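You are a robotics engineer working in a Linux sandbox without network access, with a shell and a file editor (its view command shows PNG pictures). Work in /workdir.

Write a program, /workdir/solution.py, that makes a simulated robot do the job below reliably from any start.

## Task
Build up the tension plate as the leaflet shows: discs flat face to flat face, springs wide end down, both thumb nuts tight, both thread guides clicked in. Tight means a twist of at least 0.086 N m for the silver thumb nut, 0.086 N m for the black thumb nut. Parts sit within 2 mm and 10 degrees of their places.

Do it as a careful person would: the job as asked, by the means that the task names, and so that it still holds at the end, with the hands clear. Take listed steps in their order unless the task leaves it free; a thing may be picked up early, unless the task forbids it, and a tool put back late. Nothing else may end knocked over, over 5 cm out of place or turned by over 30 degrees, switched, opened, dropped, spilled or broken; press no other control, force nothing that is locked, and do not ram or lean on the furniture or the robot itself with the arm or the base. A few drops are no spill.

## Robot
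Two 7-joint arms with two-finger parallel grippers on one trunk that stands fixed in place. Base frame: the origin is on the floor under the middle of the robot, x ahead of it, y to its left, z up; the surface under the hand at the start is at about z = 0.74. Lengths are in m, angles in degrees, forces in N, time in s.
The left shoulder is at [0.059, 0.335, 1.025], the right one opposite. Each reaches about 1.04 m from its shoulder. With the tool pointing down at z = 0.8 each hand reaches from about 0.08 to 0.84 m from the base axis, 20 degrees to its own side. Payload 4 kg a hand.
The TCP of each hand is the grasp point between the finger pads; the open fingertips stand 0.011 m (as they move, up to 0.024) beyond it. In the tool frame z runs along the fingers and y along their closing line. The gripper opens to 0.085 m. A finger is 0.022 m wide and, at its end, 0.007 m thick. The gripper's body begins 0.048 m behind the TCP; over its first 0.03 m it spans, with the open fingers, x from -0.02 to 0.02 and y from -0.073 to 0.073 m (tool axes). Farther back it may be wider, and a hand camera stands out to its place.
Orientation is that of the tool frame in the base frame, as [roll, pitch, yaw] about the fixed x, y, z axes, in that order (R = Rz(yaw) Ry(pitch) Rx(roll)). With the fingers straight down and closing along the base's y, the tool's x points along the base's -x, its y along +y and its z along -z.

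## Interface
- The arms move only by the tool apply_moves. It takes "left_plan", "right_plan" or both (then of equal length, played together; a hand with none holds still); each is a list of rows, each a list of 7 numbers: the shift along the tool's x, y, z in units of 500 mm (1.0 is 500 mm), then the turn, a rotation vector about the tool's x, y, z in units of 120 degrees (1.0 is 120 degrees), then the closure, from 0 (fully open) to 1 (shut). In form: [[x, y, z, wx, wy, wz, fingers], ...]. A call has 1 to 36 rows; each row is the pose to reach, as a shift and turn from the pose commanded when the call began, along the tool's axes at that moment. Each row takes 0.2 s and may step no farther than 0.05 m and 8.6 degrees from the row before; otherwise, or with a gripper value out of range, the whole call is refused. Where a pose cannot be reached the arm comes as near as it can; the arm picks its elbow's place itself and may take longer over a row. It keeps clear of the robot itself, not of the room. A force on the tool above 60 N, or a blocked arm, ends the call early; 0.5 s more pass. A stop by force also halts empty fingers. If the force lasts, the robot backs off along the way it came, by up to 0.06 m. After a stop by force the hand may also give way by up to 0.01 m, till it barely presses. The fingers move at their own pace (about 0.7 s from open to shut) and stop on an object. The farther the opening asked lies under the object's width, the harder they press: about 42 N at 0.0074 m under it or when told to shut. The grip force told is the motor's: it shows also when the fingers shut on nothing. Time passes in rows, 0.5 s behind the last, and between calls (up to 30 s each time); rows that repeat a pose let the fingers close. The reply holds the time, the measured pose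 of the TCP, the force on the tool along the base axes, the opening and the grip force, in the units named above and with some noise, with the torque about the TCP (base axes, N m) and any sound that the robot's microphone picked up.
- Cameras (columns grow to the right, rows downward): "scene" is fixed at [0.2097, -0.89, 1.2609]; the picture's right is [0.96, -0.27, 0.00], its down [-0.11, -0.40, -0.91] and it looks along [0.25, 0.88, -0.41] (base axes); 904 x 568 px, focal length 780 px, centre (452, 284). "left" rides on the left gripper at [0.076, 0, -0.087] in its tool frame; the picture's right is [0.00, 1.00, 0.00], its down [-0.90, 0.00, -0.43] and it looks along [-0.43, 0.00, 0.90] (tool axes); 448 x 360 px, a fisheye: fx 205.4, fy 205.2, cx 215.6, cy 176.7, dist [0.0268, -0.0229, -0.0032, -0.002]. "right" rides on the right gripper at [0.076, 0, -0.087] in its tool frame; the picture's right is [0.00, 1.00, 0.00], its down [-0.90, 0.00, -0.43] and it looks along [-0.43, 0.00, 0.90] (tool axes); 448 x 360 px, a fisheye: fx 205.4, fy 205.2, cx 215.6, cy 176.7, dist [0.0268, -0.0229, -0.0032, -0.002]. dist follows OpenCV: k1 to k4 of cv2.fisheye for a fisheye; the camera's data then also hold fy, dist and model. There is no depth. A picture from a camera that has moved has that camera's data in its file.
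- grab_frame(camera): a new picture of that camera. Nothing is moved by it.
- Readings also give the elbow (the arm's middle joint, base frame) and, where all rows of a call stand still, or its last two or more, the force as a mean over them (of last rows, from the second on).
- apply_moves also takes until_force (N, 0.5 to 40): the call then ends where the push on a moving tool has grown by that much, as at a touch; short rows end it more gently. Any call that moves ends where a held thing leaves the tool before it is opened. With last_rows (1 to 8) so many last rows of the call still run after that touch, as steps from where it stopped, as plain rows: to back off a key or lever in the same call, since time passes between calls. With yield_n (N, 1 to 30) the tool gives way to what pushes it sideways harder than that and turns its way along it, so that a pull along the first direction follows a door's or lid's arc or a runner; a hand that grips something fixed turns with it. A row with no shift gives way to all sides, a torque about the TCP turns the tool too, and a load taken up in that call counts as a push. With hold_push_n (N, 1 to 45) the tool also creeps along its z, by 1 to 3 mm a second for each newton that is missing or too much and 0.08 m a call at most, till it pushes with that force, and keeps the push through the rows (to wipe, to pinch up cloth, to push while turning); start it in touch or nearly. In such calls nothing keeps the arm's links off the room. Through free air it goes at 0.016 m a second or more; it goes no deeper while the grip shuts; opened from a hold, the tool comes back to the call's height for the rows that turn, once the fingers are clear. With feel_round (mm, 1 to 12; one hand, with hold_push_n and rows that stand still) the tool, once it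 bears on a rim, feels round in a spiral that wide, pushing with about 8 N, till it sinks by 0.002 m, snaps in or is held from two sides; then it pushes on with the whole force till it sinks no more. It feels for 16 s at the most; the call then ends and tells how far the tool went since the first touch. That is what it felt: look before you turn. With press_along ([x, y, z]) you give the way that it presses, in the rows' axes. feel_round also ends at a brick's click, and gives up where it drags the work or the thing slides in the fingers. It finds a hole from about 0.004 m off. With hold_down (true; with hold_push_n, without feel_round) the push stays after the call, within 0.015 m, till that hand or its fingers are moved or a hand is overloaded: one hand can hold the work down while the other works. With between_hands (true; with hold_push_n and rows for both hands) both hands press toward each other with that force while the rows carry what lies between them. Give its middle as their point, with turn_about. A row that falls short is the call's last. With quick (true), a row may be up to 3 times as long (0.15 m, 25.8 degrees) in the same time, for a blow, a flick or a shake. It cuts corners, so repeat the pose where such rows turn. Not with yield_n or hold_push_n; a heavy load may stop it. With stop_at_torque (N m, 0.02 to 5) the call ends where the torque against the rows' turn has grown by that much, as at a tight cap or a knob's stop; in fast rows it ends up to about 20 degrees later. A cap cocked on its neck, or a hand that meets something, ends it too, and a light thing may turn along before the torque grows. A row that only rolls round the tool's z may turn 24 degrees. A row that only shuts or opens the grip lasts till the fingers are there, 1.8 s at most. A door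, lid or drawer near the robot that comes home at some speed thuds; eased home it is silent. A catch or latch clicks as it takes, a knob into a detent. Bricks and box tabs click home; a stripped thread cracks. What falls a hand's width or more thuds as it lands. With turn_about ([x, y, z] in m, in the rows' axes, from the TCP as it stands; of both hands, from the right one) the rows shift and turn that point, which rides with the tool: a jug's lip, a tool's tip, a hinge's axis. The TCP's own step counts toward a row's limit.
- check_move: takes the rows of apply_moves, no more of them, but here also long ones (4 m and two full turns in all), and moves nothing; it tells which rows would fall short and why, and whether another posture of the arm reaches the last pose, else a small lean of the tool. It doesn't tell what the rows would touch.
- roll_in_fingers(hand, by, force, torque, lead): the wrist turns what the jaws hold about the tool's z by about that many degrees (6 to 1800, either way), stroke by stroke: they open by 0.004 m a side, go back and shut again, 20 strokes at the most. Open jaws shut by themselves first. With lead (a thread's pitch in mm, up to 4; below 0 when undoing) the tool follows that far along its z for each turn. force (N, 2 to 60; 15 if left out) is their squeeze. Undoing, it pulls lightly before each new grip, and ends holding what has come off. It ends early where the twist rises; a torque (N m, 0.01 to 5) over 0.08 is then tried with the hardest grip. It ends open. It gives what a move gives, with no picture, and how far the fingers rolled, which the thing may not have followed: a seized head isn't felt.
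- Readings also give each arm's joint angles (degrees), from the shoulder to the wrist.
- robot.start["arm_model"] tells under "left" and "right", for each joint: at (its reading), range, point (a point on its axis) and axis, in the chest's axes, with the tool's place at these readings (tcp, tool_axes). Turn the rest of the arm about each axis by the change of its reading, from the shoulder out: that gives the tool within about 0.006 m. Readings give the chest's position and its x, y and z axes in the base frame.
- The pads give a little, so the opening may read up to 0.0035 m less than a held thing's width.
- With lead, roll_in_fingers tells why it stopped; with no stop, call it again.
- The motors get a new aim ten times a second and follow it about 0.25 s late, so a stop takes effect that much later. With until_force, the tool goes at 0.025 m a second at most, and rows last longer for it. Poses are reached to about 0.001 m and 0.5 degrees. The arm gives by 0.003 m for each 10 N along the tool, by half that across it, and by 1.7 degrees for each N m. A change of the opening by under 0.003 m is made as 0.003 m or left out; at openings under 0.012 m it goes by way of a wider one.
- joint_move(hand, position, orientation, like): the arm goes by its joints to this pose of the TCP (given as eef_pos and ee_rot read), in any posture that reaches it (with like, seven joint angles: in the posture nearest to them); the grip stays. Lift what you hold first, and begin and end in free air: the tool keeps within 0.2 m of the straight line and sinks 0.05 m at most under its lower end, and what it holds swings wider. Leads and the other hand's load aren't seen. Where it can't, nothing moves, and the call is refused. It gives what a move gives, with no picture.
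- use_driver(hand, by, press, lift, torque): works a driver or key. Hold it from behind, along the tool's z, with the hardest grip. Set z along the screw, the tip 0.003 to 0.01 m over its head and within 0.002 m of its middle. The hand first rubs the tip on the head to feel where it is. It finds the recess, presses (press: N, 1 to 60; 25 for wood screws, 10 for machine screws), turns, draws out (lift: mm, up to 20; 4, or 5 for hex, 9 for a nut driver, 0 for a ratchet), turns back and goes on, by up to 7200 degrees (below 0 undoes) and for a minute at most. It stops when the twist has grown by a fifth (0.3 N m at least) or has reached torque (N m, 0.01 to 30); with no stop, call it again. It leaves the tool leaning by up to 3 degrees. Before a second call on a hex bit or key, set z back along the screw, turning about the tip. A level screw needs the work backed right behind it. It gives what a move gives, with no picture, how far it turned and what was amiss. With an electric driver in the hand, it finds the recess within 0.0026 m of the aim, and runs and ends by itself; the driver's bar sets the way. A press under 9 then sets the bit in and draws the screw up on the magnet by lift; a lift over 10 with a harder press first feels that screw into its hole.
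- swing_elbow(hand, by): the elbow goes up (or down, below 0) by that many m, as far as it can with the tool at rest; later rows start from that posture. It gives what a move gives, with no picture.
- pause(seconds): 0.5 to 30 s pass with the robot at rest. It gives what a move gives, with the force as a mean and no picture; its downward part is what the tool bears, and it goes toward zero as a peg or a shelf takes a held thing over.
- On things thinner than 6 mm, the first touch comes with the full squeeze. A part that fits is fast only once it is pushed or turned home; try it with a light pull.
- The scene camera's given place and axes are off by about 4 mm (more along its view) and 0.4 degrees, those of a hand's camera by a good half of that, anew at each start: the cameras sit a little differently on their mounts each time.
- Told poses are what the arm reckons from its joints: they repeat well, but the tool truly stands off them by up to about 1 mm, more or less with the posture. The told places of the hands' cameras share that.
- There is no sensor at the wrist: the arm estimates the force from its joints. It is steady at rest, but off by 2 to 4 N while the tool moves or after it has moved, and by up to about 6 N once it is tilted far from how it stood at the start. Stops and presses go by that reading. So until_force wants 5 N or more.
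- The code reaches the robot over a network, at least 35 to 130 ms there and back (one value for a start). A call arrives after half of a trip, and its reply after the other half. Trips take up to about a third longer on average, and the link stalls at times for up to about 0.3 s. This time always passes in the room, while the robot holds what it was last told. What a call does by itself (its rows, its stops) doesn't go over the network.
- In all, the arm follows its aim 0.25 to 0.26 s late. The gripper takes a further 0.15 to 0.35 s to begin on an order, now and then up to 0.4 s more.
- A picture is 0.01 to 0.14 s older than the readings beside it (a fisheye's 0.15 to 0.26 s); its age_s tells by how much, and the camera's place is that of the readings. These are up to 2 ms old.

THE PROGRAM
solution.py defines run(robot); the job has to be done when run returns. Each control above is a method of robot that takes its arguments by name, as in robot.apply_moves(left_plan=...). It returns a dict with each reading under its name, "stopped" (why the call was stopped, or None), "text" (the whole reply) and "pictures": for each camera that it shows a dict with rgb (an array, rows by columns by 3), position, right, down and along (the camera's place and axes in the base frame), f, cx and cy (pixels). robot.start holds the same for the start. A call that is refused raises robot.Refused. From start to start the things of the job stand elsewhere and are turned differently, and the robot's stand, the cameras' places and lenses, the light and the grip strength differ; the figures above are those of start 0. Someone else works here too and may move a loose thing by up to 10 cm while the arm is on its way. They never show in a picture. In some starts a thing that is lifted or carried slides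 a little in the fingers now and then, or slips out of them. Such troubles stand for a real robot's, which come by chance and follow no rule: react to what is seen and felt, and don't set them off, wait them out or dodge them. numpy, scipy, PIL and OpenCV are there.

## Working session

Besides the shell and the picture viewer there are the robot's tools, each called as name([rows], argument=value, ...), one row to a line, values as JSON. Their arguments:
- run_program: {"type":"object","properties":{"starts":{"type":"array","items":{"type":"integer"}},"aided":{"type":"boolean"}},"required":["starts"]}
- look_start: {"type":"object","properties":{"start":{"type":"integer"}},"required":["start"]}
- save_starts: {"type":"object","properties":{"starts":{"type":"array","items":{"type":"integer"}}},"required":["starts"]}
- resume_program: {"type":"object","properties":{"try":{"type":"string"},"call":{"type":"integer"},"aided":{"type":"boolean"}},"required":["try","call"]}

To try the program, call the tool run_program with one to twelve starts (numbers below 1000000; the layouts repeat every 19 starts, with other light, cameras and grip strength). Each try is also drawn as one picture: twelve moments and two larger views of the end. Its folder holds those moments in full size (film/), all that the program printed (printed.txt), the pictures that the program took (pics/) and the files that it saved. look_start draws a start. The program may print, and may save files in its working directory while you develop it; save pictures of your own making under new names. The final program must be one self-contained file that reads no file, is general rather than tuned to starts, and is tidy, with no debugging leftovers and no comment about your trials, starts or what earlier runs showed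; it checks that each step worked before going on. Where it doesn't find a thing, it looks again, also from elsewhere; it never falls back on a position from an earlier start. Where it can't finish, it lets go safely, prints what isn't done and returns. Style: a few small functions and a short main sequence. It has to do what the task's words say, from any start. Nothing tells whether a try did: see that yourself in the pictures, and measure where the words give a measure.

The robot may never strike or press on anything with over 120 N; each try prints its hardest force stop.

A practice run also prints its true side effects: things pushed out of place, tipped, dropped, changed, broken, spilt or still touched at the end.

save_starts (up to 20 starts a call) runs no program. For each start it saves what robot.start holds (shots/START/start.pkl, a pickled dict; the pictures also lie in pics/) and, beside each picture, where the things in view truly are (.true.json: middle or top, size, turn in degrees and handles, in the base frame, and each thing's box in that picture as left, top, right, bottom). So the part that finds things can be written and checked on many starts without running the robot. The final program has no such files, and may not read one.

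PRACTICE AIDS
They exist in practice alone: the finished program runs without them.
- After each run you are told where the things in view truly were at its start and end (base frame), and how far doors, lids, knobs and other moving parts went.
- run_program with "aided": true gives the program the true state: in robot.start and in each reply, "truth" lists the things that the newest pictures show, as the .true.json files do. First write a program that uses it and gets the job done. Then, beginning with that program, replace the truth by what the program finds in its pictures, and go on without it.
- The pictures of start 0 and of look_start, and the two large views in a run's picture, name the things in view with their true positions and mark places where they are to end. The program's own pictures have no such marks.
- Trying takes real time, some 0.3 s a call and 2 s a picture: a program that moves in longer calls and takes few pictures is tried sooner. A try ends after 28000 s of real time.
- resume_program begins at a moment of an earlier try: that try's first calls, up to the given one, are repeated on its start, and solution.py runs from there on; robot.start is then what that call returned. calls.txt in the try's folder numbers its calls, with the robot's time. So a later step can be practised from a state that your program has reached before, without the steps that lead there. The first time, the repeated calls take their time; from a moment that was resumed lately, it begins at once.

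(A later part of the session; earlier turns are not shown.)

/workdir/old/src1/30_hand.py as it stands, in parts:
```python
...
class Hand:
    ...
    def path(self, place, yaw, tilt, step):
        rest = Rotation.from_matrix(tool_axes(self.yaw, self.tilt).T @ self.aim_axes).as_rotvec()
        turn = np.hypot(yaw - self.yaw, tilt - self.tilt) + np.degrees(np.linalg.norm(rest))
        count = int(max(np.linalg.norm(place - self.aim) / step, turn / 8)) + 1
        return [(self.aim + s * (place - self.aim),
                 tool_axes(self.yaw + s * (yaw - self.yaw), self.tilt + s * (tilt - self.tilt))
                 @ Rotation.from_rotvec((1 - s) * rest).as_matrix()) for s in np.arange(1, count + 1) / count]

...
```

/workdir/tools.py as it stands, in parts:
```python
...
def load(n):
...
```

run_program(starts=[1012,1013,1014,1015,1016,1017,1018,1019,1020,1021,1022,1023])

```text
start 1012: the program ran to its end; ended at 2008 s after 911 calls; force stops 0; side effects: none; picture: runs/045_start1012/film.png
truly, at the start (base frame, m): white felt washer middle [0.354, 0.446, 0.762], turned 92.0 degrees; small tension disc middle [0.355, 0.39, 0.759], turned 92.0 degrees; small tension disc middle [0.357, 0.334, 0.762], turned 92.0 degrees; small spring seat middle [0.358, 0.278, 0.762], turned 92.0 degrees; small beehive spring middle [0.249, 0.424, 0.747], turned -113.0 degrees; blue spacer barrel middle [0.388, 0.071, 0.753], turned -24.0 degrees; red felt washer middle [0.355, -0.032, 0.762], turned 62.0 degrees; large tension disc middle [0.329, -0.082, 0.759], turned 62.0 degrees; large tension disc middle [0.302, -0.131, 0.762], turned 62.0 degrees; large spring seat middle [0.276, -0.18, 0.762], turned 62.0 degrees; large beehive spring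 middle [0.337, 0.077, 0.749], turned 131.0 degrees; silver thumb nut middle [0.288, 0.375, 0.748], turned -167.0 degrees; thread guide middle [0.33, 0.208, 0.747], turned 116.0 degrees; black thumb nut middle [0.41, -0.138, 0.752], turned -95.0 degrees; thread guide middle [0.444, -0.299, 0.747], turned -46.0 degrees; leaflet middle [0.557, 0.11, 0.887], turned -91.0 degrees
truly, at the end (base frame, m): small tension disc middle [0.43, 0.133, 0.778], turned 91.0 degrees; small tension disc middle [0.43, 0.133, 0.783], turned 91.0 degrees; small spring seat middle [0.43, 0.133, 0.785], turned 91.0 degrees; small beehive spring middle [0.43, 0.132, 0.794], turned -129.0 degrees; blue spacer barrel middle [0.43, 0.066, 0.779], turned -125.0 degrees; large tension disc middle [0.43, 0.066, 0.788], turned 54.0 degrees; large tension disc middle [0.43, 0.066, 0.793], turned 54.0 degrees; large spring seat middle [0.43, 0.067, 0.795], turned 68.0 degrees; large beehive spring middle [0.43, 0.067, 0.806], turned 165.0 degrees; silver thumb nut middle [0.43, 0.133, 0.809], turned -166.0 degrees; thread guide middle [0.43, 0.182, 0.779], turned 67.0 degrees; black thumb nut middle [0.43, 0.067, 0.823], turned 133.0 degrees; thread guide middle [0.43, 0.018, 0.779], turned -121.0 degrees; peg board middle [0.386, 0.363, 0.752], turned -88.0 degrees; peg board middle [0.342, -0.12, 0.752], turned -118.0 degrees; leaflet middle [0.557, 0.11, 0.887], turned -91.0 degrees

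start 1013: the program ran to its end; ended at 1684 s after 707 calls; force stops 0; side effects: none; picture: runs/045_start1013/film.png
truly, at the start (base frame, m): white felt washer middle [0.493, 0.313, 0.762], turned 103.0 degrees; small tension disc middle [0.506, 0.258, 0.759], turned 103.0 degrees; small tension disc middle [0.519, 0.204, 0.762], turned 103.0 degrees; small spring seat middle [0.532, 0.149, 0.762], turned 103.0 degrees; small beehive spring middle [0.579, 0.316, 0.757], turned 138.0 degrees; blue spacer barrel middle [0.627, -0.344, 0.745], turned -112.0 degrees; red felt washer middle [0.499, -0.204, 0.762], turned 90.0 degrees; large tension disc middle [0.499, -0.26, 0.759], turned 90.0 degrees; large tension disc middle [0.499, -0.316, 0.762], turned 90.0 degrees; large spring seat middle [0.499, -0.372, 0.762], turned 90.0 degrees; large beehive spring middle [0.582, -0.138, 0.749], turned -155.0 degrees; silver thumb nut middle [0.413, 0.097, 0.748], turned -166.0 degrees; thread guide middle [0.491, 0.067, 0.747], turned -35.0 degrees; black thumb nut middle [0.417, -0.288, 0.748], turned -23.0 degrees; thread guide middle [0.4, -0.016, 0.747], turned -24.0 degrees; peg board middle [0.529, -0.288, 0.752], turned -90.0 degrees
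truly, at the end (base frame, m): small tension disc middle [0.58, 0.034, 0.778], turned 101.0 degrees; small tension disc middle [0.58, 0.033, 0.783], turned 98.0 degrees; small spring seat middle [0.58, 0.033, 0.785], turned 107.0 degrees; small beehive spring middle [0.58, 0.033, 0.794], turned 143.0 degrees; blue spacer barrel middle [0.58, -0.032, 0.779], turned -113.0 degrees; large tension disc middle [0.58, -0.033, 0.788], turned 90.0 degrees; large tension disc middle [0.58, -0.033, 0.793], turned 90.0 degrees; large spring seat middle [0.58, -0.033, 0.795], turned 90.0 degrees; large beehive spring middle [0.58, -0.033, 0.806], turned 174.0 degrees; silver thumb nut middle [0.58, 0.033, 0.809], turned -169.0 degrees; thread guide middle [0.58, 0.082, 0.779], turned 80.0 degrees; black thumb nut middle [0.58, -0.033, 0.823], turned 145.0 degrees; thread guide middle [0.58, -0.082, 0.779], turned -90.0 degrees; peg board middle [0.529, -0.288, 0.752], turned -90.0 degrees; peg board middle [0.542, 0.238, 0.752], turned -77.0 degrees

start 1014: the program ran to its end; ended at 1632 s after 666 calls; force stops 0; side effects: none; picture: runs/045_start1014/film.png
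truly, at the start (base frame, m): white felt washer middle [0.421, 0.306, 0.762], turned 85.0 degrees; small tension disc middle [0.417, 0.25, 0.759], turned 85.0 degrees; small tension disc middle [0.412, 0.195, 0.762], turned 85.0 degrees; small spring seat middle [0.408, 0.139, 0.762], turned 85.0 degrees; small beehive spring middle [0.574, 0.071, 0.747], turned -83.0 degrees; blue spacer barrel middle [0.386, -0.432, 0.745], turned -66.0 degrees; red felt washer middle [0.381, -0.133, 0.762], turned 95.0 degrees; large tension disc middle [0.387, -0.189, 0.759], turned 95.0 degrees; large tension disc middle [0.392, -0.244, 0.762], turned 95.0 degrees; large spring seat middle [0.397, -0.3, 0.762], turned 95.0 degrees; large beehive spring middle [0.608, -0.483, 0.749], turned -94.0 degrees; silver thumb nut middle [0.46, 0.066, 0.748], turned -151.0 degrees; thread guide middle [0.448, -0.044, 0.747], turned 135.0 degrees; black thumb nut middle [0.344, -0.376, 0.748], turned -131.0 degrees; thread guide middle [0.577, -0.31, 0.747], turned 72.0 degrees; leaflet middle [0.684, -0.05, 0.887], turned -90.0 degrees
truly, at the end (base frame, m): small tension disc middle [0.53, -0.017, 0.778], turned 92.0 degrees; small tension disc middle [0.53, -0.016, 0.783], turned 92.0 degrees; small spring seat middle [0.529, -0.017, 0.785], turned 84.0 degrees; small beehive spring middle [0.529, -0.017, 0.794], turned -23.0 degrees; blue spacer barrel middle [0.53, -0.083, 0.779], turned -67.0 degrees; large tension disc middle [0.53, -0.083, 0.788], turned 90.0 degrees; large tension disc middle [0.53, -0.083, 0.793], turned 90.0 degrees; large spring seat middle [0.53, -0.083, 0.795], turned 100.0 degrees; large beehive spring middle [0.53, -0.083, 0.806], turned -96.0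 degrees; silver thumb nut middle [0.53, -0.017, 0.809], turned -162.0 degrees; thread guide middle [0.53, 0.032, 0.779], turned 81.0 degrees; black thumb nut middle [0.53, -0.083, 0.823], turned 41.0 degrees; thread guide middle [0.53, -0.132, 0.779], turned -103.0 degrees; peg board middle [0.419, -0.214, 0.752], turned -85.0 degrees; peg board middle [0.444, 0.22, 0.752], turned -95.0 degrees

start 1015: the program ran to its end; ended at 1593 s after 641 calls; force stops 0; side effects: none; picture: runs/045_start1015/film.png
truly, at the start (base frame, m): white felt washer middle [0.366, 0.408, 0.762], turned 109.0 degrees; small tension disc middle [0.384, 0.355, 0.759], turned 109.0 degrees; small tension disc middle [0.403, 0.302, 0.762], turned 109.0 degrees; small spring seat middle [0.421, 0.249, 0.762], turned 109.0 degrees; small beehive spring middle [0.593, 0.401, 0.747], turned 106.0 degrees; blue spacer barrel middle [0.404, 0.136, 0.745], turned 62.0 degrees; red felt washer middle [0.391, -0.077, 0.762], turned 78.0 degrees; large tension disc middle [0.38, -0.132, 0.759], turned 78.0 degrees; large tension disc middle [0.369, -0.187, 0.762], turned 78.0 degrees; large spring seat middle [0.358, -0.242, 0.762], turned 78.0 degrees; large beehive spring middle [0.369, -0.319, 0.749], turned 42.0 degrees; silver thumb nut middle [0.572, 0.096, 0.756], turned -147.0 degrees; thread guide middle [0.551, 0.35, 0.747], turned 171.0 degrees; black thumb nut middle [0.36, 0.016, 0.748], turned 179.0 degrees; thread guide middle [0.624, -0.167, 0.747], turned -90.0 degrees; peg board middle [0.422, 0.338, 0.752], turned -71.0 degrees
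truly, at the end (base frame, m): small tension disc middle [0.529, 0.133, 0.778], turned 109.0 degrees; small tension disc middle [0.529, 0.133, 0.783], turned 109.0 degrees; small spring seat middle [0.529, 0.133, 0.785], turned 113.0 degrees; small beehive spring middle [0.53, 0.133, 0.794], turned 112.0 degrees; blue spacer barrel middle [0.529, 0.067, 0.779], turned 68.0 degrees; large tension disc middle [0.53, 0.068, 0.788], turned 79.0 degrees; large tension disc middle [0.53, 0.068, 0.793], turned 79.0 degrees; large spring seat middle [0.529, 0.067, 0.795], turned 77.0 degrees; large beehive spring middle [0.53, 0.067, 0.806], turned 42.0 degrees; silver thumb nut middle [0.53, 0.133, 0.809], turned -62.0 degrees; thread guide middle [0.53, 0.182, 0.779], turned 89.0 degrees; black thumb nut middle [0.53, 0.067, 0.823], turned -18.0 degrees; thread guide middle [0.53, 0.018, 0.779], turned -105.0 degrees; peg board middle [0.421, 0.338, 0.752], turned -71.0 degrees; peg board middle [0.404, -0.166, 0.752], turned -102.0 degrees; orange heel lift middle [0.392, -0.71, 0.744], turned -84.0 degrees

start 1016: the program ran to its end; ended at 1563 s after 656 calls; force stops 0; side effects: none; picture: runs/045_start1016/film.png
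truly, at the start (base frame, m): white felt washer middle [0.543, 0.307, 0.762], turned 89.0 degrees; small tension disc middle [0.541, 0.251, 0.759], turned 89.0 degrees; small tension disc middle [0.54, 0.195, 0.762], turned 89.0 degrees; small spring seat middle [0.538, 0.139, 0.762], turned 89.0 degrees; small beehive spring middle [0.443, 0.207, 0.747], turned -105.0 degrees; blue spacer barrel middle [0.483, -0.169, 0.745], turned -38.0 degrees; red felt washer middle [0.52, -0.227, 0.762], turned 89.0 degrees; large tension disc middle [0.519, -0.283, 0.759], turned 89.0 degrees; large tension disc middle [0.518, -0.339, 0.762], turned 89.0 degrees; large spring seat middle [0.517, -0.395, 0.762], turned 89.0 degrees; large beehive spring middle [0.421, -0.2, 0.749], turned 1.0 degrees; silver thumb nut middle [0.64, -0.101, 0.748], turned 39.0 degrees; thread guide middle [0.542, -0.086, 0.755], turned -82.0 degrees; black thumb nut middle [0.454, -0.439, 0.748], turned -114.0 degrees; thread guide middle [0.443, -0.081, 0.747], turned 20.0 degrees; peg board middle [0.548, -0.312, 0.752], turned -91.0 degrees
truly, at the end (base frame, m): small tension disc middle [0.58, -0.017, 0.778], turned 89.0 degrees; small tension disc middle [0.58, -0.017, 0.783], turned 93.0 degrees; small spring seat middle [0.58, -0.017, 0.785], turned 88.0 degrees; small beehive spring middle [0.579, -0.017, 0.794], turned -114.0 degrees; blue spacer barrel middle [0.579, -0.083, 0.779], turned -38.0 degrees; large tension disc middle [0.58, -0.083, 0.788], turned 90.0 degrees; large tension disc middle [0.58, -0.083, 0.793], turned 90.0 degrees; large spring seat middle [0.58, -0.083, 0.795], turned 90.0 degrees; large beehive spring middle [0.58, -0.083, 0.806], turned 0.0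 degrees; silver thumb nut middle [0.58, -0.017, 0.809], turned 3.0 degrees; thread guide middle [0.58, -0.132, 0.779], turned -97.0 degrees; black thumb nut middle [0.58, -0.083, 0.823], turned 54.0 degrees; thread guide middle [0.58, 0.032, 0.779], turned 89.0 degrees; peg board middle [0.548, -0.312, 0.752], turned -91.0 degrees; peg board middle [0.57, 0.222, 0.752], turned -91.0 degrees

start 1017: the program ran to its end; ended at 1741 s after 693 calls; force stops 0; side effects: none; picture: runs/045_start1017/film.png
truly, at the start (base frame, m): white felt washer middle [0.437, 0.316, 0.762], turned 80.0 degrees; small tension disc middle [0.427, 0.261, 0.759], turned 80.0 degrees; small tension disc middle [0.418, 0.206, 0.762], turned 80.0 degrees; small spring seat middle [0.408, 0.151, 0.762], turned 80.0 degrees; small beehive spring middle [0.348, 0.27, 0.747], turned -109.0 degrees; blue spacer barrel middle [0.609, -0.256, 0.745], turned 141.0 degrees; red felt washer middle [0.395, -0.166, 0.762], turned 90.0 degrees; large tension disc middle [0.395, -0.222, 0.759], turned 90.0 degrees; large tension disc middle [0.395, -0.278, 0.762], turned 90.0 degrees; large spring seat middle [0.395, -0.334, 0.762], turned 90.0 degrees; large beehive spring middle [0.338, -0.296, 0.749], turned 155.0 degrees; silver thumb nut middle [0.288, 0.112, 0.748], turned -6.0 degrees; thread guide middle [0.441, 0.141, 0.756], turned 92.0 degrees; black thumb nut middle [0.493, -0.169, 0.751], turned -38.0 degrees; thread guide middle [0.297, -0.204, 0.747], turned 156.0 degrees; peg board middle [0.452, 0.228, 0.752], turned -100.0 degrees
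truly, at the end (base frame, m): small tension disc middle [0.48, 0.033, 0.778], turned 82.0 degrees; small tension disc middle [0.48, 0.033, 0.783], turned 82.0 degrees; small spring seat middle [0.48, 0.033, 0.785], turned 57.0 degrees; small beehive spring middle [0.48, 0.033, 0.794], turned -110.0 degrees; blue spacer barrel middle [0.48, -0.033, 0.779], turned -53.0 degrees; large tension disc middle [0.48, -0.033, 0.788], turned 90.0 degrees; large tension disc middle [0.48, -0.033, 0.793], turned 90.0 degrees; large spring seat middle [0.48, -0.033, 0.795], turned 90.0 degrees; large beehive spring middle [0.48, -0.033, 0.806], turned 156.0 degrees; silver thumb nut middle [0.48, 0.033, 0.809], turned -18.0 degrees; thread guide middle [0.48, 0.082, 0.779], turned 86.0 degrees; black thumb nut middle [0.48, -0.033, 0.823], turned 57.0 degrees; thread guide middle [0.48, -0.082, 0.779], turned -88.0 degrees; peg board middle [0.425, -0.25, 0.752], turned -90.0 degrees; peg board middle [0.452, 0.228, 0.752], turned -100.0 degrees

start 1018: the program ran to its end; ended at 1883 s after 759 calls; force stops 0; side effects: none; picture: runs/045_start1018/film.png
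truly, at the start (base frame, m): white felt washer middle [0.395, 0.284, 0.762], turned 90.0 degrees; small tension disc middle [0.395, 0.228, 0.759], turned 90.0 degrees; small tension disc middle [0.395, 0.172, 0.762], turned 90.0 degrees; small spring seat middle [0.395, 0.116, 0.762], turned 90.0 degrees; small beehive spring middle [0.596, 0.245, 0.747], turned -59.0 degrees; blue spacer barrel middle [0.295, -0.367, 0.745], turned -144.0 degrees; red felt washer middle [0.373, -0.197, 0.762], turned 99.0 degrees; large tension disc middle [0.382, -0.253, 0.759], turned 99.0 degrees; large tension disc middle [0.391, -0.308, 0.762], turned 99.0 degrees; large spring seat middle [0.4, -0.363, 0.762], turned 99.0 degrees; large beehive spring middle [0.329, -0.022, 0.749], turned 8.0 degrees; silver thumb nut middle [0.297, 0.169, 0.748], turned -49.0 degrees; thread guide middle [0.562, -0.051, 0.746], turned -51.0 degrees; black thumb nut middle [0.382, -0.039, 0.748], turned 162.0 degrees; thread guide middle [0.63, -0.3, 0.747], turned 159.0 degrees; peg board middle [0.416, -0.276, 0.752], turned -81.0 degrees
truly, at the end (base frame, m): small tension disc middle [0.48, -0.017, 0.778], turned 90.0 degrees; small tension disc middle [0.481, -0.017, 0.783], turned 90.0 degrees; small spring seat middle [0.48, -0.016, 0.785], turned 97.0 degrees; small beehive spring middle [0.48, -0.017, 0.794], turned -20.0 degrees; blue spacer barrel middle [0.48, -0.082, 0.779], turned -145.0 degrees; large tension disc middle [0.48, -0.083, 0.788], turned 95.0 degrees; large tension disc middle [0.48, -0.083, 0.793], turned 95.0 degrees; large spring seat middle [0.48, -0.082, 0.795], turned 91.0 degrees; large beehive spring middle [0.48, -0.083, 0.806], turned 10.0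 degrees; silver thumb nut middle [0.48, -0.017, 0.809], turned -56.0 degrees; thread guide middle [0.48, -0.132, 0.779], turned 155.0 degrees; black thumb nut middle [0.48, -0.083, 0.823], turned -91.0 degrees; thread guide middle [0.48, 0.032, 0.779], turned -112.0 degrees; peg board middle [0.416, -0.276, 0.752], turned -81.0 degrees; peg board middle [0.425, 0.2, 0.752], turned -90.0 degrees

start 1019: the program ran to its end; ended at 1592 s after 653 calls; force stops 0; side effects: none; picture: runs/045_start1019/film.png
truly, at the start (base frame, m): white felt washer middle [0.389, 0.302, 0.762], turned 99.0 degrees; small tension disc middle [0.398, 0.247, 0.759], turned 99.0 degrees; small tension disc middle [0.407, 0.192, 0.762], turned 99.0 degrees; small spring seat middle [0.416, 0.136, 0.762], turned 99.0 degrees; small beehive spring middle [0.453, 0.381, 0.747], turned -39.0 degrees; blue spacer barrel middle [0.358, -0.185, 0.745], turned -169.0 degrees; red felt washer middle [0.47, -0.22, 0.762], turned 92.0 degrees; large tension disc middle [0.472, -0.276, 0.759], turned 92.0 degrees; large tension disc middle [0.473, -0.332, 0.762], turned 92.0 degrees; large spring seat middle [0.475, -0.388, 0.762], turned 92.0 degrees; large beehive spring middle [0.514, -0.161, 0.749], turned 2.0 degrees; silver thumb nut middle [0.404, -0.144, 0.748], turned 35.0 degrees; thread guide middle [0.397, -0.097, 0.747], turned -15.0 degrees; black thumb nut middle [0.362, -0.287, 0.748], turned 168.0 degrees; thread guide middle [0.389, -0.374, 0.747], turned -101.0 degrees; peg board middle [0.432, 0.224, 0.752], turned -81.0 degrees
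truly, at the end (base frame, m): small tension disc middle [0.53, -0.017, 0.778], turned 89.0 degrees; small tension disc middle [0.53, -0.017, 0.783], turned 89.0 degrees; small spring seat middle [0.53, -0.017, 0.785], turned 97.0 degrees; small beehive spring middle [0.53, -0.017, 0.794], turned -38.0 degrees; blue spacer barrel middle [0.53, -0.083, 0.779], turned -168.0 degrees; large tension disc middle [0.53, -0.083, 0.788], turned 90.0 degrees; large tension disc middle [0.529, -0.083, 0.793], turned 87.0 degrees; large spring seat middle [0.53, -0.083, 0.795], turned 93.0 degrees; large beehive spring middle [0.53, -0.083, 0.806], turned 2.0 degrees; silver thumb nut middle [0.53, -0.017, 0.809], turned 87.0 degrees; thread guide middle [0.53, -0.132, 0.779], turned -91.0 degrees; black thumb nut middle [0.53, -0.083, 0.823], turned -23.0 degrees; thread guide middle [0.53, 0.032, 0.779], turned 114.0 degrees; peg board middle [0.502, -0.303, 0.752], turned -88.0 degrees; peg board middle [0.432, 0.224, 0.752], turned -81.0 degrees

start 1020: the program ran to its end; ended at 1743 s after 727 calls; force stops 0; side effects: none; picture: runs/045_start1020/film.png
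truly, at the start (base frame, m): white felt washer middle [0.468, 0.28, 0.762], turned 69.0 degrees; small tension disc middle [0.448, 0.228, 0.759], turned 69.0 degrees; small tension disc middle [0.428, 0.175, 0.762], turned 69.0 degrees; small spring seat middle [0.408, 0.123, 0.762], turned 69.0 degrees; small beehive spring middle [0.379, -0.064, 0.747], turned -148.0 degrees; blue spacer barrel middle [0.615, -0.435, 0.745], turned 128.0 degrees; red felt washer middle [0.445, -0.216, 0.762], turned 90.0 degrees; large tension disc middle [0.445, -0.272, 0.759], turned 90.0 degrees; large tension disc middle [0.445, -0.328, 0.762], turned 90.0 degrees; large spring seat middle [0.445, -0.384, 0.762], turned 90.0 degrees; large beehive spring middle [0.447, -0.096, 0.749], turned 43.0 degrees; silver thumb nut middle [0.429, -0.004, 0.748], turned 108.0 degrees; thread guide middle [0.631, 0.377, 0.747], turned 150.0 degrees; black thumb nut middle [0.6, -0.294, 0.748], turned -3.0 degrees; thread guide middle [0.341, 0.046, 0.747], turned 117.0 degrees; leaflet middle [0.663, -0.029, 0.887], turned -94.0 degrees
truly, at the end (base frame, m): small tension disc middle [0.53, -0.017, 0.778], turned 70.0 degrees; small tension disc middle [0.529, -0.017, 0.783], turned 55.0 degrees; small spring seat middle [0.53, -0.017, 0.785], turned 69.0 degrees; small beehive spring middle [0.53, -0.017, 0.794], turned -154.0 degrees; blue spacer barrel middle [0.529, -0.083, 0.779], turned 126.0 degrees; large tension disc middle [0.53, -0.083, 0.788], turned 90.0 degrees; large tension disc middle [0.53, -0.083, 0.793], turned 90.0 degrees; large spring seat middle [0.53, -0.083, 0.795], turned 88.0 degrees; large beehive spring middle [0.53, -0.083, 0.806], turned 43.0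 degrees; silver thumb nut middle [0.53, -0.017, 0.809], turned 109.0 degrees; thread guide middle [0.53, -0.132, 0.779], turned 154.0 degrees; black thumb nut middle [0.53, -0.083, 0.823], turned -35.0 degrees; thread guide middle [0.53, 0.032, 0.779], turned 89.0 degrees; peg board middle [0.475, -0.3, 0.752], turned -90.0 degrees; peg board middle [0.466, 0.191, 0.752], turned -111.0 degrees

start 1021: the program ran to its end; ended at 2068 s after 977 calls; force stops 0; side effects: none; picture: runs/045_start1021/film.png
truly, at the start (base frame, m): white felt washer middle [0.376, 0.394, 0.762], turned 90.0 degrees; small tension disc middle [0.377, 0.338, 0.759], turned 90.0 degrees; small tension disc middle [0.377, 0.282, 0.762], turned 90.0 degrees; small spring seat middle [0.377, 0.226, 0.762], turned 90.0 degrees; small beehive spring middle [0.283, 0.284, 0.747], turned 144.0 degrees; blue spacer barrel middle [0.328, -0.01, 0.745], turned -65.0 degrees; red felt washer middle [0.299, -0.144, 0.762], turned 104.0 degrees; large tension disc middle [0.313, -0.199, 0.759], turned 104.0 degrees; large tension disc middle [0.327, -0.253, 0.762], turned 104.0 degrees; large spring seat middle [0.341, -0.307, 0.762], turned 104.0 degrees; large beehive spring middle [0.416, -0.37, 0.749], turned -7.0 degrees; silver thumb nut middle [0.443, 0.168, 0.748], turned -109.0 degrees; thread guide middle [0.357, 0.097, 0.747], turned 100.0 degrees; black thumb nut middle [0.337, 0.164, 0.748], turned 141.0 degrees; thread guide middle [0.3, 0.045, 0.747], turned 10.0 degrees; leaflet middle [0.556, 0.061, 0.887], turned -90.0 degrees
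truly, at the end (base frame, m): small tension disc middle [0.43, 0.083, 0.778], turned 90.0 degrees; small tension disc middle [0.43, 0.083, 0.783], turned 90.0 degrees; small spring seat middle [0.43, 0.083, 0.785], turned 90.0 degrees; small beehive spring middle [0.429, 0.083, 0.794], turned 130.0 degrees; blue spacer barrel middle [0.43, 0.016, 0.779], turned -67.0 degrees; large tension disc middle [0.43, 0.017, 0.788], turned 102.0 degrees; large tension disc middle [0.43, 0.017, 0.793], turned 90.0 degrees; large spring seat middle [0.43, 0.017, 0.795], turned 108.0 degrees; large beehive spring middle [0.43, 0.017, 0.806], turned -8.0 degrees; silver thumb nut middle [0.43, 0.083, 0.809], turned -166.0 degrees; thread guide middle [0.43, 0.132, 0.779], turned 83.0 degrees; black thumb nut middle [0.43, 0.017, 0.823], turned -109.0 degrees; thread guide middle [0.43, -0.032, 0.779], turned -112.0 degrees; peg board middle [0.406, 0.31, 0.752], turned -90.0 degrees; peg board middle [0.349, -0.218, 0.752], turned -76.0 degrees; leaflet middle [0.556, 0.061, 0.887], turned -90.0 degrees

start 1022: the program ran to its end; ended at 1887 s after 772 calls; force stops 0; side effects: none; picture: runs/045_start1022/film.png
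truly, at the start (base frame, m): white felt washer middle [0.448, 0.222, 0.762], turned 88.0 degrees; small tension disc middle [0.447, 0.166, 0.759], turned 88.0 degrees; small tension disc middle [0.445, 0.11, 0.762], turned 88.0 degrees; small spring seat middle [0.443, 0.054, 0.762], turned 88.0 degrees; small beehive spring middle [0.354, -0.044, 0.747], turned 122.0 degrees; blue spacer barrel middle [0.431, -0.108, 0.745], turned -143.0 degrees; red felt washer middle [0.46, -0.248, 0.762], turned 95.0 degrees; large tension disc middle [0.464, -0.304, 0.759], turned 95.0 degrees; large tension disc middle [0.469, -0.36, 0.762], turned 95.0 degrees; large spring seat middle [0.473, -0.416, 0.762], turned 95.0 degrees; silver thumb nut middle [0.573, -0.04, 0.756], turned 172.0 degrees; thread guide middle [0.559, 0.295, 0.747], turned -92.0 degrees; black thumb nut middle [0.596, -0.488, 0.748], turned 91.0 degrees; thread guide middle [0.407, -0.48, 0.747], turned -23.0 degrees; peg board middle [0.476, 0.137, 0.752], turned -92.0 degrees; leaflet middle [0.669, -0.045, 0.887], turned -92.0 degrees
truly, at the end (base frame, m): small tension disc middle [0.53, -0.066, 0.778], turned 88.0 degrees; small tension disc middle [0.53, -0.067, 0.783], turned 88.0 degrees; small spring seat middle [0.53, -0.067, 0.785], turned 88.0 degrees; small beehive spring middle [0.53, -0.067, 0.794], turned 113.0 degrees; blue spacer barrel middle [0.529, -0.133, 0.779], turned -158.0 degrees; large tension disc middle [0.53, -0.133, 0.788], turned 91.0 degrees; large tension disc middle [0.53, -0.133, 0.793], turned 91.0 degrees; large spring seat middle [0.53, -0.133, 0.795], turned 98.0 degrees; large beehive spring middle [0.53, -0.133, 0.806], turned -96.0 degrees; silver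 thumb nut middle [0.53, -0.067, 0.809], turned -119.0 degrees; thread guide middle [0.53, -0.018, 0.779], turned 88.0 degrees; black thumb nut middle [0.53, -0.133, 0.823], turned -96.0 degrees; thread guide middle [0.53, -0.182, 0.779], turned -89.0 degrees; peg board middle [0.496, -0.33, 0.752], turned -85.0 degrees; peg board middle [0.476, 0.137, 0.752], turned -92.0 degrees

start 1023: the program ran to its end; ended at 1734 s after 725 calls; force stops 0; side effects: none; picture: runs/045_start1023/film.png
truly, at the start (base frame, m): white felt washer middle [0.328, 0.3, 0.762], turned 100.0 degrees; small tension disc middle [0.338, 0.245, 0.759], turned 100.0 degrees; small tension disc middle [0.347, 0.19, 0.762], turned 100.0 degrees; small spring seat middle [0.357, 0.135, 0.762], turned 100.0 degrees; blue spacer barrel middle [0.55, -0.306, 0.745], turned 15.0 degrees; red felt washer middle [0.368, -0.266, 0.762], turned 106.0 degrees; large tension disc middle [0.384, -0.32, 0.759], turned 106.0 degrees; large tension disc middle [0.399, -0.374, 0.762], turned 106.0 degrees; large spring seat middle [0.414, -0.428, 0.762], turned 106.0 degrees; large beehive spring middle [0.331, -0.041, 0.749], turned 29.0 degrees; silver thumb nut middle [0.582, 0.213, 0.748], turned 10.0 degrees; thread guide middle [0.436, -0.18, 0.747], turned 50.0 degrees; black thumb nut middle [0.413, 0.034, 0.748], turned -42.0 degrees; thread guide middle [0.295, 0.019, 0.747], turned -129.0 degrees; leaflet middle [0.634, -0.05, 0.887], turned -90.0 degrees; peg board middle [0.42, -0.339, 0.752], turned -74.0 degrees
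truly, at the end (base frame, m): small tension disc middle [0.48, -0.017, 0.778], turned 94.0 degrees; small tension disc middle [0.48, -0.017, 0.783], turned 96.0 degrees; small spring seat middle [0.48, -0.017, 0.785], turned 107.0 degrees; small beehive spring middle [0.48, -0.017, 0.794], turned 75.0 degrees; blue spacer barrel middle [0.48, -0.082, 0.779], turned 23.0 degrees; large tension disc middle [0.48, -0.083, 0.788], turned 104.0 degrees; large tension disc middle [0.48, -0.082, 0.793], turned 102.0 degrees; large spring seat middle [0.48, -0.082, 0.795], turned 112.0 degrees; large beehive spring middle [0.48, -0.082, 0.806], turned 23.0 degrees; silver thumb nut middle [0.48, -0.017, 0.809], turned -162.0 degrees; thread guide middle [0.48, -0.132, 0.779], turned 67.0 degrees; black thumb nut middle [0.48, -0.083, 0.823], turned 23.0 degrees; thread guide middle [0.48, 0.032, 0.779], turned 89.0 degrees; peg board middle [0.42, -0.339, 0.752], turned -74.0 degrees; peg board middle [0.372, 0.223, 0.752], turned -80.0 degrees
```

```bash
cd /workdir && md5sum solution.py; ls runs/045_start1012; for d in runs/045_*; do echo "$d printed=$(wc -c < $d/printed.txt) calls=$(wc -l < $d/calls.txt)"; done; head -c 1500 runs/045_start1012/calls.txt; echo; tail -n 8 runs/045_start1012/calls.txt | cut -c1-300
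```

```text
c4bbb184c940dc6eea8b0d0e9837c125  solution.py
calls.txt
film
film.png
pics
printed.txt
solution.py
runs/045_start1012 printed=0 calls=911
runs/045_start1013 printed=0 calls=707
runs/045_start1014 printed=0 calls=666
runs/045_start1015 printed=0 calls=640
runs/045_start1016 printed=0 calls=656
runs/045_start1017 printed=0 calls=693
runs/045_start1018 printed=0 calls=759
runs/045_start1019 printed=0 calls=653
runs/045_start1020 printed=0 calls=727
runs/045_start1021 printed=0 calls=977
runs/045_start1022 printed=0 calls=772
runs/045_start1023 printed=0 calls=725
1 3.2 s joint_move
2 4.4 s apply_moves
3 19.3 s joint_move
4 20.4 s apply_moves
5 20.5 s grab_frame
6 20.5 s grab_frame
7 23.7 s apply_moves
8 25.6 s joint_move
9 29.0 s apply_moves
10 29.0 s grab_frame
11 30.8 s apply_moves
12 30.8 s grab_frame
13 32.8 s apply_moves
14 32.8 s grab_frame
15 34.9 s apply_moves
16 35.0 s grab_frame
17 37.7 s apply_moves
18 37.8 s grab_frame
19 41.7 s apply_moves
20 41.8 s grab_frame
21 44.5 s apply_moves
22 44.6 s grab_frame
23 46.7 s apply_moves
24 46.8 s grab_frame
25 50.7 s apply_moves
26 50.8 s grab_frame
27 54.0 s apply_moves
28 56.0 s apply_moves
29 58.1 s apply_moves
30 60.3 s apply_moves
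31 65.9 s apply_moves
32 67.3 s joint_move
33 72.4 s apply_moves
34 73.5 s apply_moves
35 73.6 s grab_frame
36 75.7 s apply_moves
37 75.8 s grab_frame
38 77.9 s apply_moves
39 78.0 s grab_frame
40 80.1 s apply_moves
41 80.1 s grab_frame
42 82.3 s apply_moves
43 82.3 s grab_frame
44 84.5 s apply_moves
45 84.5 s grab_frame
46 86.7 s apply_moves
47 86.7 s grab_frame
48 88.8 s apply_moves
49 88.9 s grab_frame
50 91.0 s apply_moves
51 91.1 s grab_frame
52 93.2 s apply_moves
53 93.3 s grab_frame
54 99.4 s apply_moves
55 101.2 s joint_move
56 104.3 s apply_moves
57 104.3 s grab_frame
58 106.1 s apply_moves
59 106.1 s grab_frame
60 108.1 s apply_moves
61 108.1 s grab_frame
62 110.3 s apply_moves
63 110.4 s grab_frame
64 113.1 s apply_moves
65 113.2 s grab_frame
66 117.1 s apply_moves
67 117.2 s grab_frame
68 119.9 s apply_moves
69 119.9 s grab_frame
70 122.1 s 
904 1996.2 s apply_moves
905 1996.2 s grab_frame
906 1998.3 s apply_moves
907 1998.4 s grab_frame
908 2000.5 s apply_moves
909 2000.6 s grab_frame
910 2007.1 s apply_moves
911 2008.5 s joint_move
```

View /workdir/runs/045_start1021/film.png

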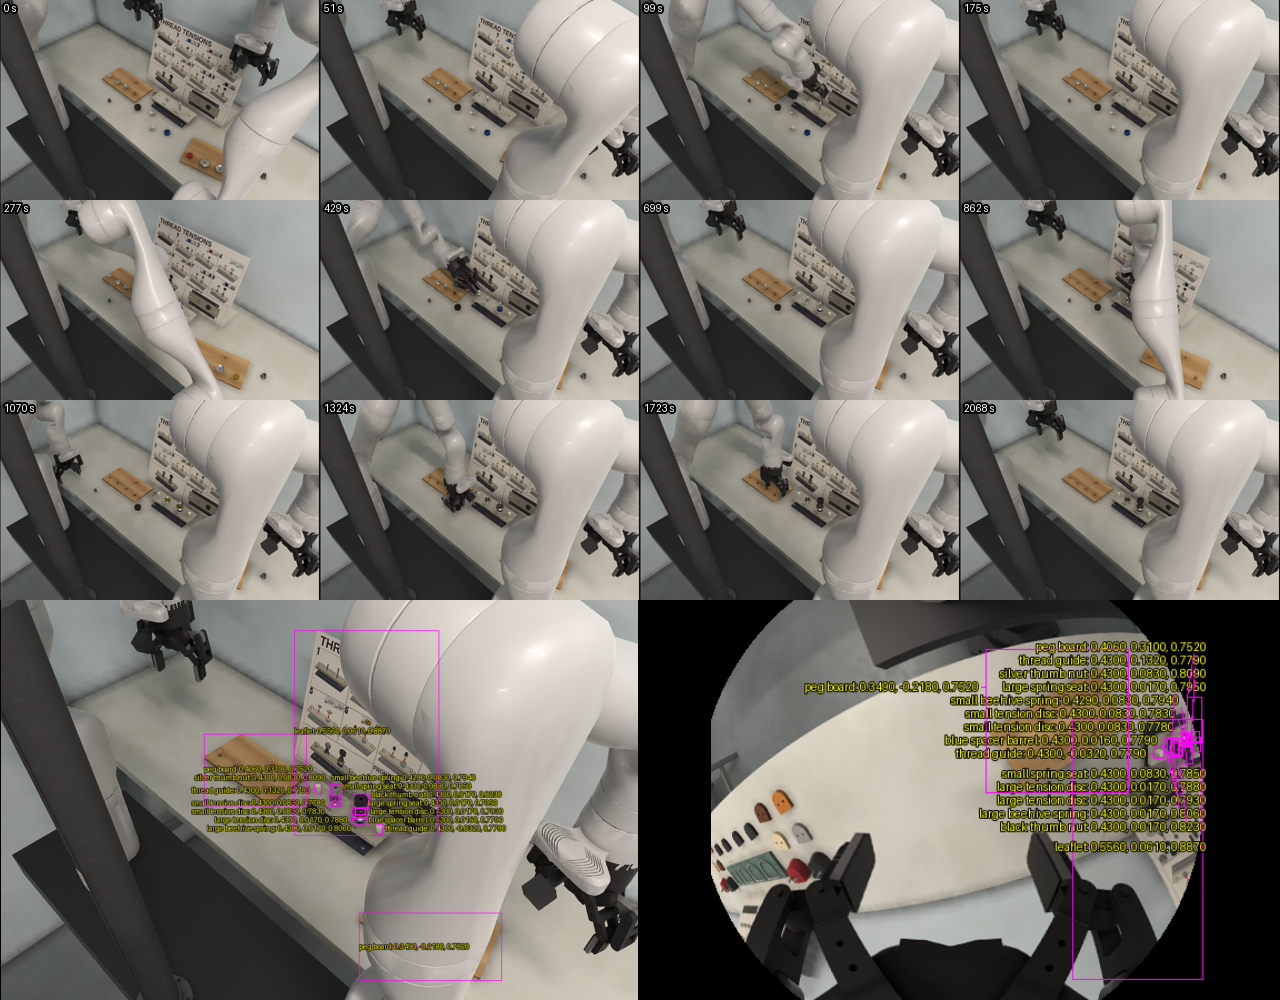

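```bash
cd /workdir && sed -n 1290,1608p solution.py; ls runs/045_start1012/pics | wc -l; ls runs/045_start1012/pics | tail -12
```

```text
            return
    raise Trouble(f"the {step} did not go on")


def fit_ring(hand, bench, step):
    """Threads the held part down its post, and lets go just above its place."""
    level = bring_over(hand, bench, step)
    beyond = fingertip(step.kind.width) - hand.held.centre[2] - step.kind.height / 2
    depth = step.post.top - step.height + step.kind.height / 2 - max(beyond + 1.5, 0.5)
    sink(hand, step, level, depth, min(depth - 2, 19))
    release(hand)


def lay_anew(hand, bench, step):
    """Sets the held part down to be taken better; a disc that can't be turned over at once goes on a free peg first."""
    kind, wanted = hand.held.kind, laying_tilt(hand.held.kind, hand.held.axis, step.sense)
    pegs = [peg for peg in bench.pegs
            if peg[1] * hand.side > 0 and not any(map(Part(kind, peg, UP).overlaps, bench.parts))]
    if kind in DISCS and abs(wanted - np.clip(wanted, *LAYING_TILTS)) > 85 and pegs:
        x, y, z = min(pegs, key=np.linalg.norm)
        fit_ring(hand, bench, Step(kind, z, Post("peg", x, y, PEG_TOP), -step.sense))
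        bench.parts.append(Part(kind, np.array([x, y, z]), UP * -step.sense, 1))
    else:
        set_down(hand, bench, step)


def stand_guide(hand, bench, step):
    """Stands the held guide in its hole."""
    sink(hand, step, bring_over(hand, bench, step), 7, 4)
    release(hand, 5.5)


def click_in(hand, bench, step):
    """Presses the standing guide with the shut fingertips till it is heard to snap or is felt to be home."""
    home = Pose(step.place + UP * (GUIDE.height / 2 + fingertip(0)), 90 * hand.side)
    travel(hand, bench, home.moved(UP * 45), 0)
    for force in (20, 30):
        hand.go(home.moved(UP * 12))
        hand.follow([home.moved(UP * -12)], 2, until_force=force)
        snapped, proud = "snap" in hand.reply["text"], hand.tool.origin[2] - home.place[2]
        if snapped:
            break
    hand.go(home.moved(UP * 50))
    if not snapped and not -2 < proud < 0.6:
        raise Trouble(f"the {step} did not click in")


def fit_nut(hand, bench, step):
    """Starts the nut on its thread, makes sure by a light pull that it has caught, and tightens it."""
    level = bring_over(hand, bench, step, (60 + 60 * hand.side, 105, 90))
    for _ in range(3):
        hand.lower(level.moved(UP * -5), 8)
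        hand.feel_round()
        seated = hand.pose
        hand.play([replace(seated, yaw=seated.yaw - turn) for turn in range(20, 121, 20)], hold_push_n=5)
        hand.check_hold()
        if not hand.pull(hand.pose.moved(UP * 8), 6):
            return tighten(hand, step)
        hand.go(level.moved(UP * 4))
    raise Trouble(f"the {step} did not catch its thread")


def tighten(hand, step):
    """Runs the nut between the fingers down its post till it takes well over the twist that is asked."""
    for _ in range(7):
        stopped = hand.call("roll_in_fingers", by=1800, lead=step.post.pitch, torque=0.2, force=25)["stopped"]
        hand.opening = hand.width
        if stopped:
            break
        hand.go(replace(hand.pose, place=np.r_[0, step.post.y, hand.pose.place[2]]))
    release(hand, 0)
    if "torque asked for" not in (stopped or ""):
        raise Trouble(f"the {step} did not come tight")


def tighten_again(hand, bench, step, nut):
    """Takes hold of a nut that is on its post already, and tightens it."""
    pose = Pose(nut.centre + UP * (nut.kind.waist + fingertip(nut.kind.width) - nut.kind.depth + 2), 90 * hand.side)
    if not (travel(hand, bench, pose.moved(UP * 35), nut.kind.width + 14) and hand.lower(pose)):
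        raise Trouble(f"the {step} was not reached")
    tighten(hand, step)


def look_at_post(hand, bench, post):
    """Low views of a post from three sides."""
    views = []
    for yaw in (10, 35, 60):
        poses = (Pose(np.array([0, post.y, height]) - about("z", yaw * hand.side) @ [back, 0, 0], yaw * hand.side, 30)
                 for height, back in ((85, 25), (100, 25), (120, 20)))
        pose = next((pose for pose in poses if room(bench, pose, FULL_OPEN, FULL_OPEN) > 8), None)
        if pose:
            travel(hand, bench, pose, FULL_OPEN)
            views.append(hand.look())
    return views or [hand.look()]


# ---------------------------------------------------------------- the job

class Job:
    """The two hands, what is known of the bench, and the steps that are left."""

    def __init__(self, robot):
        self.hands = right, left = [Hand(robot, name) for name in SIDES]
        right.other, left.other = left, right
        self.todo, self.bench, self.turn = list(STEPS), None, 0
        self.spare, self.inspected, self.failed, self.post_views = [], [], [], {}
        self.mishaps = Trouble, robot.Refused

    def attempt(self, action, *arguments):
        """Runs an action; gives what went wrong in it, or None."""
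        try:
            action(*arguments)
        except self.mishaps as mishap:
            return mishap

    def hands_for(self, place):
        """The hands that work at a place, the nearer first."""
        hands = [hand for hand in self.hands if hand.side * place[1] > -150]
        return sorted(hands, key=lambda hand: -hand.side * place[1])

    def get_to_know(self):
        """Finds the plate, the boards, the leaflet and the parts."""
        for hand in self.hands:
            hand.plate = Frame.flat(*ROUGH_PLATE)
            hand.set_posture((260, 200, 320)[self.turn])
            hand.fingers(FULL_OPEN)
        rough = find_plate([hand.look() for hand in self.hands])
        for hand in self.hands:
            hand.plate = Frame(hand.plate.outer(rough.origin), rough.axes)
            hand.take_up()
        close, wide, boards = [], [], []
        for hand in self.hands:
            close.append(calibrate(hand))
            wide.append(overview(hand, self.turn))
            boards.append(find_board(wide[-1], hand.side))
        self.bench = Bench(boards, find_leaflet([views[k] for views in close for k in (1, 2, 3, 8)]))
        self.take_stock(sum(wide + close, []))

    def is_loose(self, part):
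        """Whether a sighting is not just one of what has been fitted."""
        return not any(part.overlaps(Part(step.kind, step.place, UP)) for step in STEPS if step not in self.todo)

    def take_stock(self, views):
        """Notes the likeliest places of the parts that are still loose, and spare ones."""
        bench, wanted = self.bench, [step.kind for step in self.todo]
        spots, found = busy_spots(views, bench), []
        for kind in sorted(set(wanted), key=SEARCH_ORDER.index):
            postures, seen = [kind.posture, STANDING if kind.posture is LYING else LYING], []
            postures += [LEANING] * (kind is self.todo[0].kind and len(self.inspected) > 3)
            on_pegs = [(bench.pegs, 3, STANDING)] * (kind in ON_PEGS)
            for search in on_pegs + [(spots, 8, posture) for posture in postures]:
                if sum(part.score > 0.5 for part in seen) < wanted.count(kind):
                    seen = distinct(seen + list(filter(self.is_loose, sightings(kind, views, bench, *search))))
            for part in seen[:wanted.count(kind)]:
                if part.score >= 0.55:
                    spots = [spot for spot in spots if np.linalg.norm((spot - part.centre)[:2]) > kind.width / 2 + 6]
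            found += seen
        bench.parts, self.spare = [], []
        for part in sorted(found, key=lambda part: -part.score):
            if part.score > 0.2 and part.kind in wanted and not any(map(part.overlaps, bench.parts)):
                wanted.remove(part.kind)
                bench.parts.append(part)
            elif part.score > 0.1 and not any(other.score > 0.55 and part.overlaps(other) for other in bench.parts):
                self.spare.append(part)

    def look_again(self):
        self.turn += 1
        views = [view for hand in self.hands for view in overview(hand, self.turn)]
        self.take_stock(views)

    def inspect(self, guess):
        """What lies at a guessed place, from a close look: a part of the guessed kind, unless another fits better."""
        views = look_closely(self.hands_for(guess.centre)[0], self.bench, guess.centre)
        if not views:
            return guess
        fits = [fit_any(guess.kind, views, self.bench, guess.centre, 9)]
        if fits[0].score < 0.55:
            for other in (fits[0], fit_part(guess.kind, views, self.bench, guess.centre, 20, 1, guess.kind.posture)):
                if np.linalg.norm((other.centre - guess.centre)[:2]) > 5:
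                    fits.append(fit_any(guess.kind, views, self.bench, other.centre, 8))
            centre = max(fits, key=lambda part: part.score).centre
            rivals = {step.kind for step in self.todo} - {guess.kind}
            fits += [fit_part(kind, views, self.bench, centre, 4, 2, kind.posture) for kind in rivals]
        part = max(fits, key=lambda part: part.score)
        return part

    def visits(self, part):
        """How often its place has been inspected for the step at hand."""
        return sum(map(part.overlaps, self.inspected))

    def trust(self, part):
        return part.score - 0.08 * self.visits(part)

    def locate(self, step):
        """The part for a step, as it lies now."""
        def rank(part):
            handy = part.centre[1] * step.post.y > 0 if step.kind is GUIDE else part.axis[2] * step.sense > 0.9
            return not handy, part.centre[2] > 19, -part.score
        for least in (0.28, 0.24, 0.2):
            guesses, found = sorted((part for part in self.bench.parts if part.kind is step.kind), key=rank), {}
            spare = sorted((part for part in self.spare if part.kind is step.kind), key=self.trust)[::-1]
            for guess in guesses + spare[:3]:
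                part = self.inspect(guess)
                self.bench.parts = [other for other in self.bench.parts if other is not guess]
                if part.score > least and self.is_loose(part):
                    self.bench.forget(part)
                    self.bench.parts.append(part)
                    if part.kind is step.kind:
                        found[part] = self.trust(part)
                self.inspected.append(part if part in found else guess)
                if found.get(part, 0) > 0.35:
                    break
            if found:
                return max(found, key=found.get)
            self.look_again()
        raise Trouble(f"the {step.kind.name} was not found")

    def is_untried(self, grip):
        return not any(np.less(grip.pose.apart(pose), [6, 12]).all() for pose in self.failed)

    def take(self, part, options):
        """Picks the part up in the best of the ways that options gives for each hand; gives the hand, or None."""
        ways = grips(self.hands_for(part.centre), self.bench, part, options)
        for count, (hand, grip) in enumerate((way for way in ways if self.is_untried(way[1])), 1):
            self.failed.append(grip.pose)
            reached = approach(hand, self.bench, part, grip)
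            if reached and pick(hand, part, grip):
                self.failed.pop()
                return hand
            if count == 8 or (reached and not grip.pinched):
                raise Trouble(f"the fingers did not close on the {part.kind.name}")

    def shove(self, part):
        """Has one of the hands push the part to a better place; tells whether there was a way."""
        self.bench.forget(part)
        shifts = (shove(hand, self.bench, part) for hand in self.hands_for(part.centre))
        shift = next((shift for shift in shifts if shift is not None), np.zeros(3))
        self.bench.parts.append(replace(part, centre=part.centre + shift))
        return shift.any()

    def fetch(self, step, begun=None):
        """Takes the part for a step in the grip that it is fitted with, first laying it anew where it lies badly."""
        for _ in range(6):
            part = begun or self.locate(step)
            if not begun and self.visits(part) > 3 and self.shove(part):
                continue
            if hand := self.take(part, lambda hand: fitting_options(hand, part, step)):
                self.bench.forget(part)
                return hand
            if hand := self.take(part, lambda hand: any_options(hand, part, step.sense)):
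                lay_anew(hand, self.bench, step)
                self.bench.forget(part)
            elif begun or not self.shove(part):
                raise Trouble(f"there is no room to take the {step.kind.name}")
            begun = None
        raise Trouble(f"the {step.kind.name} could not be stood up")

    def fit(self, step, begun):
        """Fetches and fits the step's part, or goes on with one that is on its post but not yet home."""
        hand = self.hands_for(step.place)[0]
        if step.kind is GUIDE:
            if not begun:
                hand = self.fetch(step)
                stand_guide(hand, self.bench, step)
            click_in(hand, self.bench, step)
        elif step.kind in NUTS and begun:
            tighten_again(hand, self.bench, step, begun)
        elif step.kind in NUTS:
            fit_nut(self.fetch(step), self.bench, step)
        else:
            fit_ring(self.fetch(step, begun), self.bench, step)

    def do(self, step):
        """Works at a step till its part has been felt to go home and is seen in its place."""
        hand, begun, last_turn = self.hands_for(step.place)[0], None, self.turn + 8
        self.inspected, self.failed = [], []
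        views = self.post_views.get(step.post) or look_at_post(hand, self.bench, step.post)
        before = fit_on_post(step, views, self.bench)
        for _ in range(10):
            if trouble := self.attempt(self.fit, step, begun):
                self.let_go()
            self.post_views[step.post] = look_at_post(hand, self.bench, step.post)
            seen = fit_on_post(step, self.post_views[step.post], self.bench)
            begun = seen if seen.score > max(before.score, 0) + (0.09 if trouble else 0.04) else None
            if begun and begun.centre[2] < step.height + 2 and not (trouble and step.kind in NUTS + [GUIDE]):
                self.bench.pillars.append(begun.pillar)
                return
            if self.turn > last_turn:
                break
            if not begun:
                self.look_again()
        raise trouble or Trouble(f"the {step} is not seen in its place")

    def work(self):
        while trouble := self.attempt(self.get_to_know):
            self.turn += 1
            if self.turn == 3:
                raise trouble
            self.clear_away()
        while self.todo:
            self.do(self.todo[0])
            self.todo.pop(0)

    def let_go(self):
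        """Empties both hands, in up to three goes each."""
        for hand, _ in product(self.hands, range(3)):
            self.attempt(unload, hand, self.bench, self.todo[0])

    def clear_away(self):
        for hand in self.hands:
            self.attempt(hand.park)


def run(robot):
    job = Job(robot)
    if trouble := job.attempt(job.work):
        job.let_go()
        print(f"Stopped, because {trouble}. Not done:", "; ".join(map(str, job.todo)))
    job.clear_away()
452
938_left.json
938_left.png
940_left.json
940_left.png
942_left.json
942_left.png
967_left.json
967_left.png
969_left.json
969_left.png
971_left.json
971_left.png
```

```bash
cd /workdir && cat runs/045_start1012/pics/971_left.json; cat > mont45.py <<'E'
import sys, json, glob, os, re, numpy as np, cv2
run=sys.argv[1]
posts=json.loads(sys.argv[2])   # start -> [x, yplate]
def proj(c,P):
    d=np.array(P)-np.array(c['position'])
    p=np.array([d@c['right'],d@c['down'],d@c['along']])
    r=np.hypot(p[0],p[1]); th=np.arctan2(r,p[2]); k=c['dist']
    t=th*(1+k[0]*th**2+k[1]*th**4+k[2]*th**6+k[3]*th**8)
    return np.array([c['cx']+c['f']*t*p[0]/r, c['cy']+c['fy']*t*p[1]/r]), np.linalg.norm(d), th
rows=[]
for s,(x,y) in posts.items():
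    d=f'runs/{run}_start{s}/pics'
    fs=sorted([f for f in glob.glob(d+'/*.json') if 'scene' not in f], key=lambda f:int(os.path.basename(f).split('_')[0]))
    tiles=[]
    for dy,z in((0.033,0.792),(-0.033,0.802)):
        best=[]
        for f in fs[-6:]:
            c=json.load(open(f)); uv,dist,th=proj(c,[x,y+dy,z])
            best.append((dist,f,uv))
        best.sort(key=lambda b:b[0])
        dist,f,uv=best[0]
        im=cv2.imread(f[:-5]+'.png'); h=int(205*0.04/dist)
        t=cv2.getRectSubPix(im,(int(1.3*h),2*h),(float(uv[0]),float(uv[1])))
        t=cv2.resize(t,(200,308),interpolation=cv2.INTER_CUBIC)
        t=(255*(t/255.)**0.7).astype(np.uint8)
        cv2.putText(t,s,(3,14),0,0.5,(0,0,255),1)
        tiles.append(t)
    rows.append(np.hstack(tiles))
while len(rows)%4: rows.append(np.zeros_like(rows[0]))
cv2.imwrite(f'mont_{run}.png',np.vstack([np.hstack(rows[i:i+4]) for i in range(0,len(rows),4)]))
E
python3 mont45.py 045 '{"1012":[0.43,0.1],"1013":[0.58,0],"1014":[0.53,-0.05],"1015":[0.53,0.1],"1016":[0.58,-0.05],"1017":[0.48,0],"1018":[0.48,-0.05],"1019":[0.53,-0.05],"1020":[0.53,-0.05],"1021":[0.43,0.05],"1022":[0.53,-0.1],"1023":[0.48,-0.05]}'
```

```text
{"position": [0.3638, 0.0169, 0.8766], "right": [-0.8665, 0.4991, -0.0024], "down": [0.2811, 0.4919, 0.824], "along": [0.4125, 0.7133, -0.5666], "f": 205.4, "cx": 215.6, "cy": 176.7, "fy": 205.2, "dist": [0.0268, -0.0229, -0.0032, -0.002], "model": "fisheye", "age_s": 0.232}
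```

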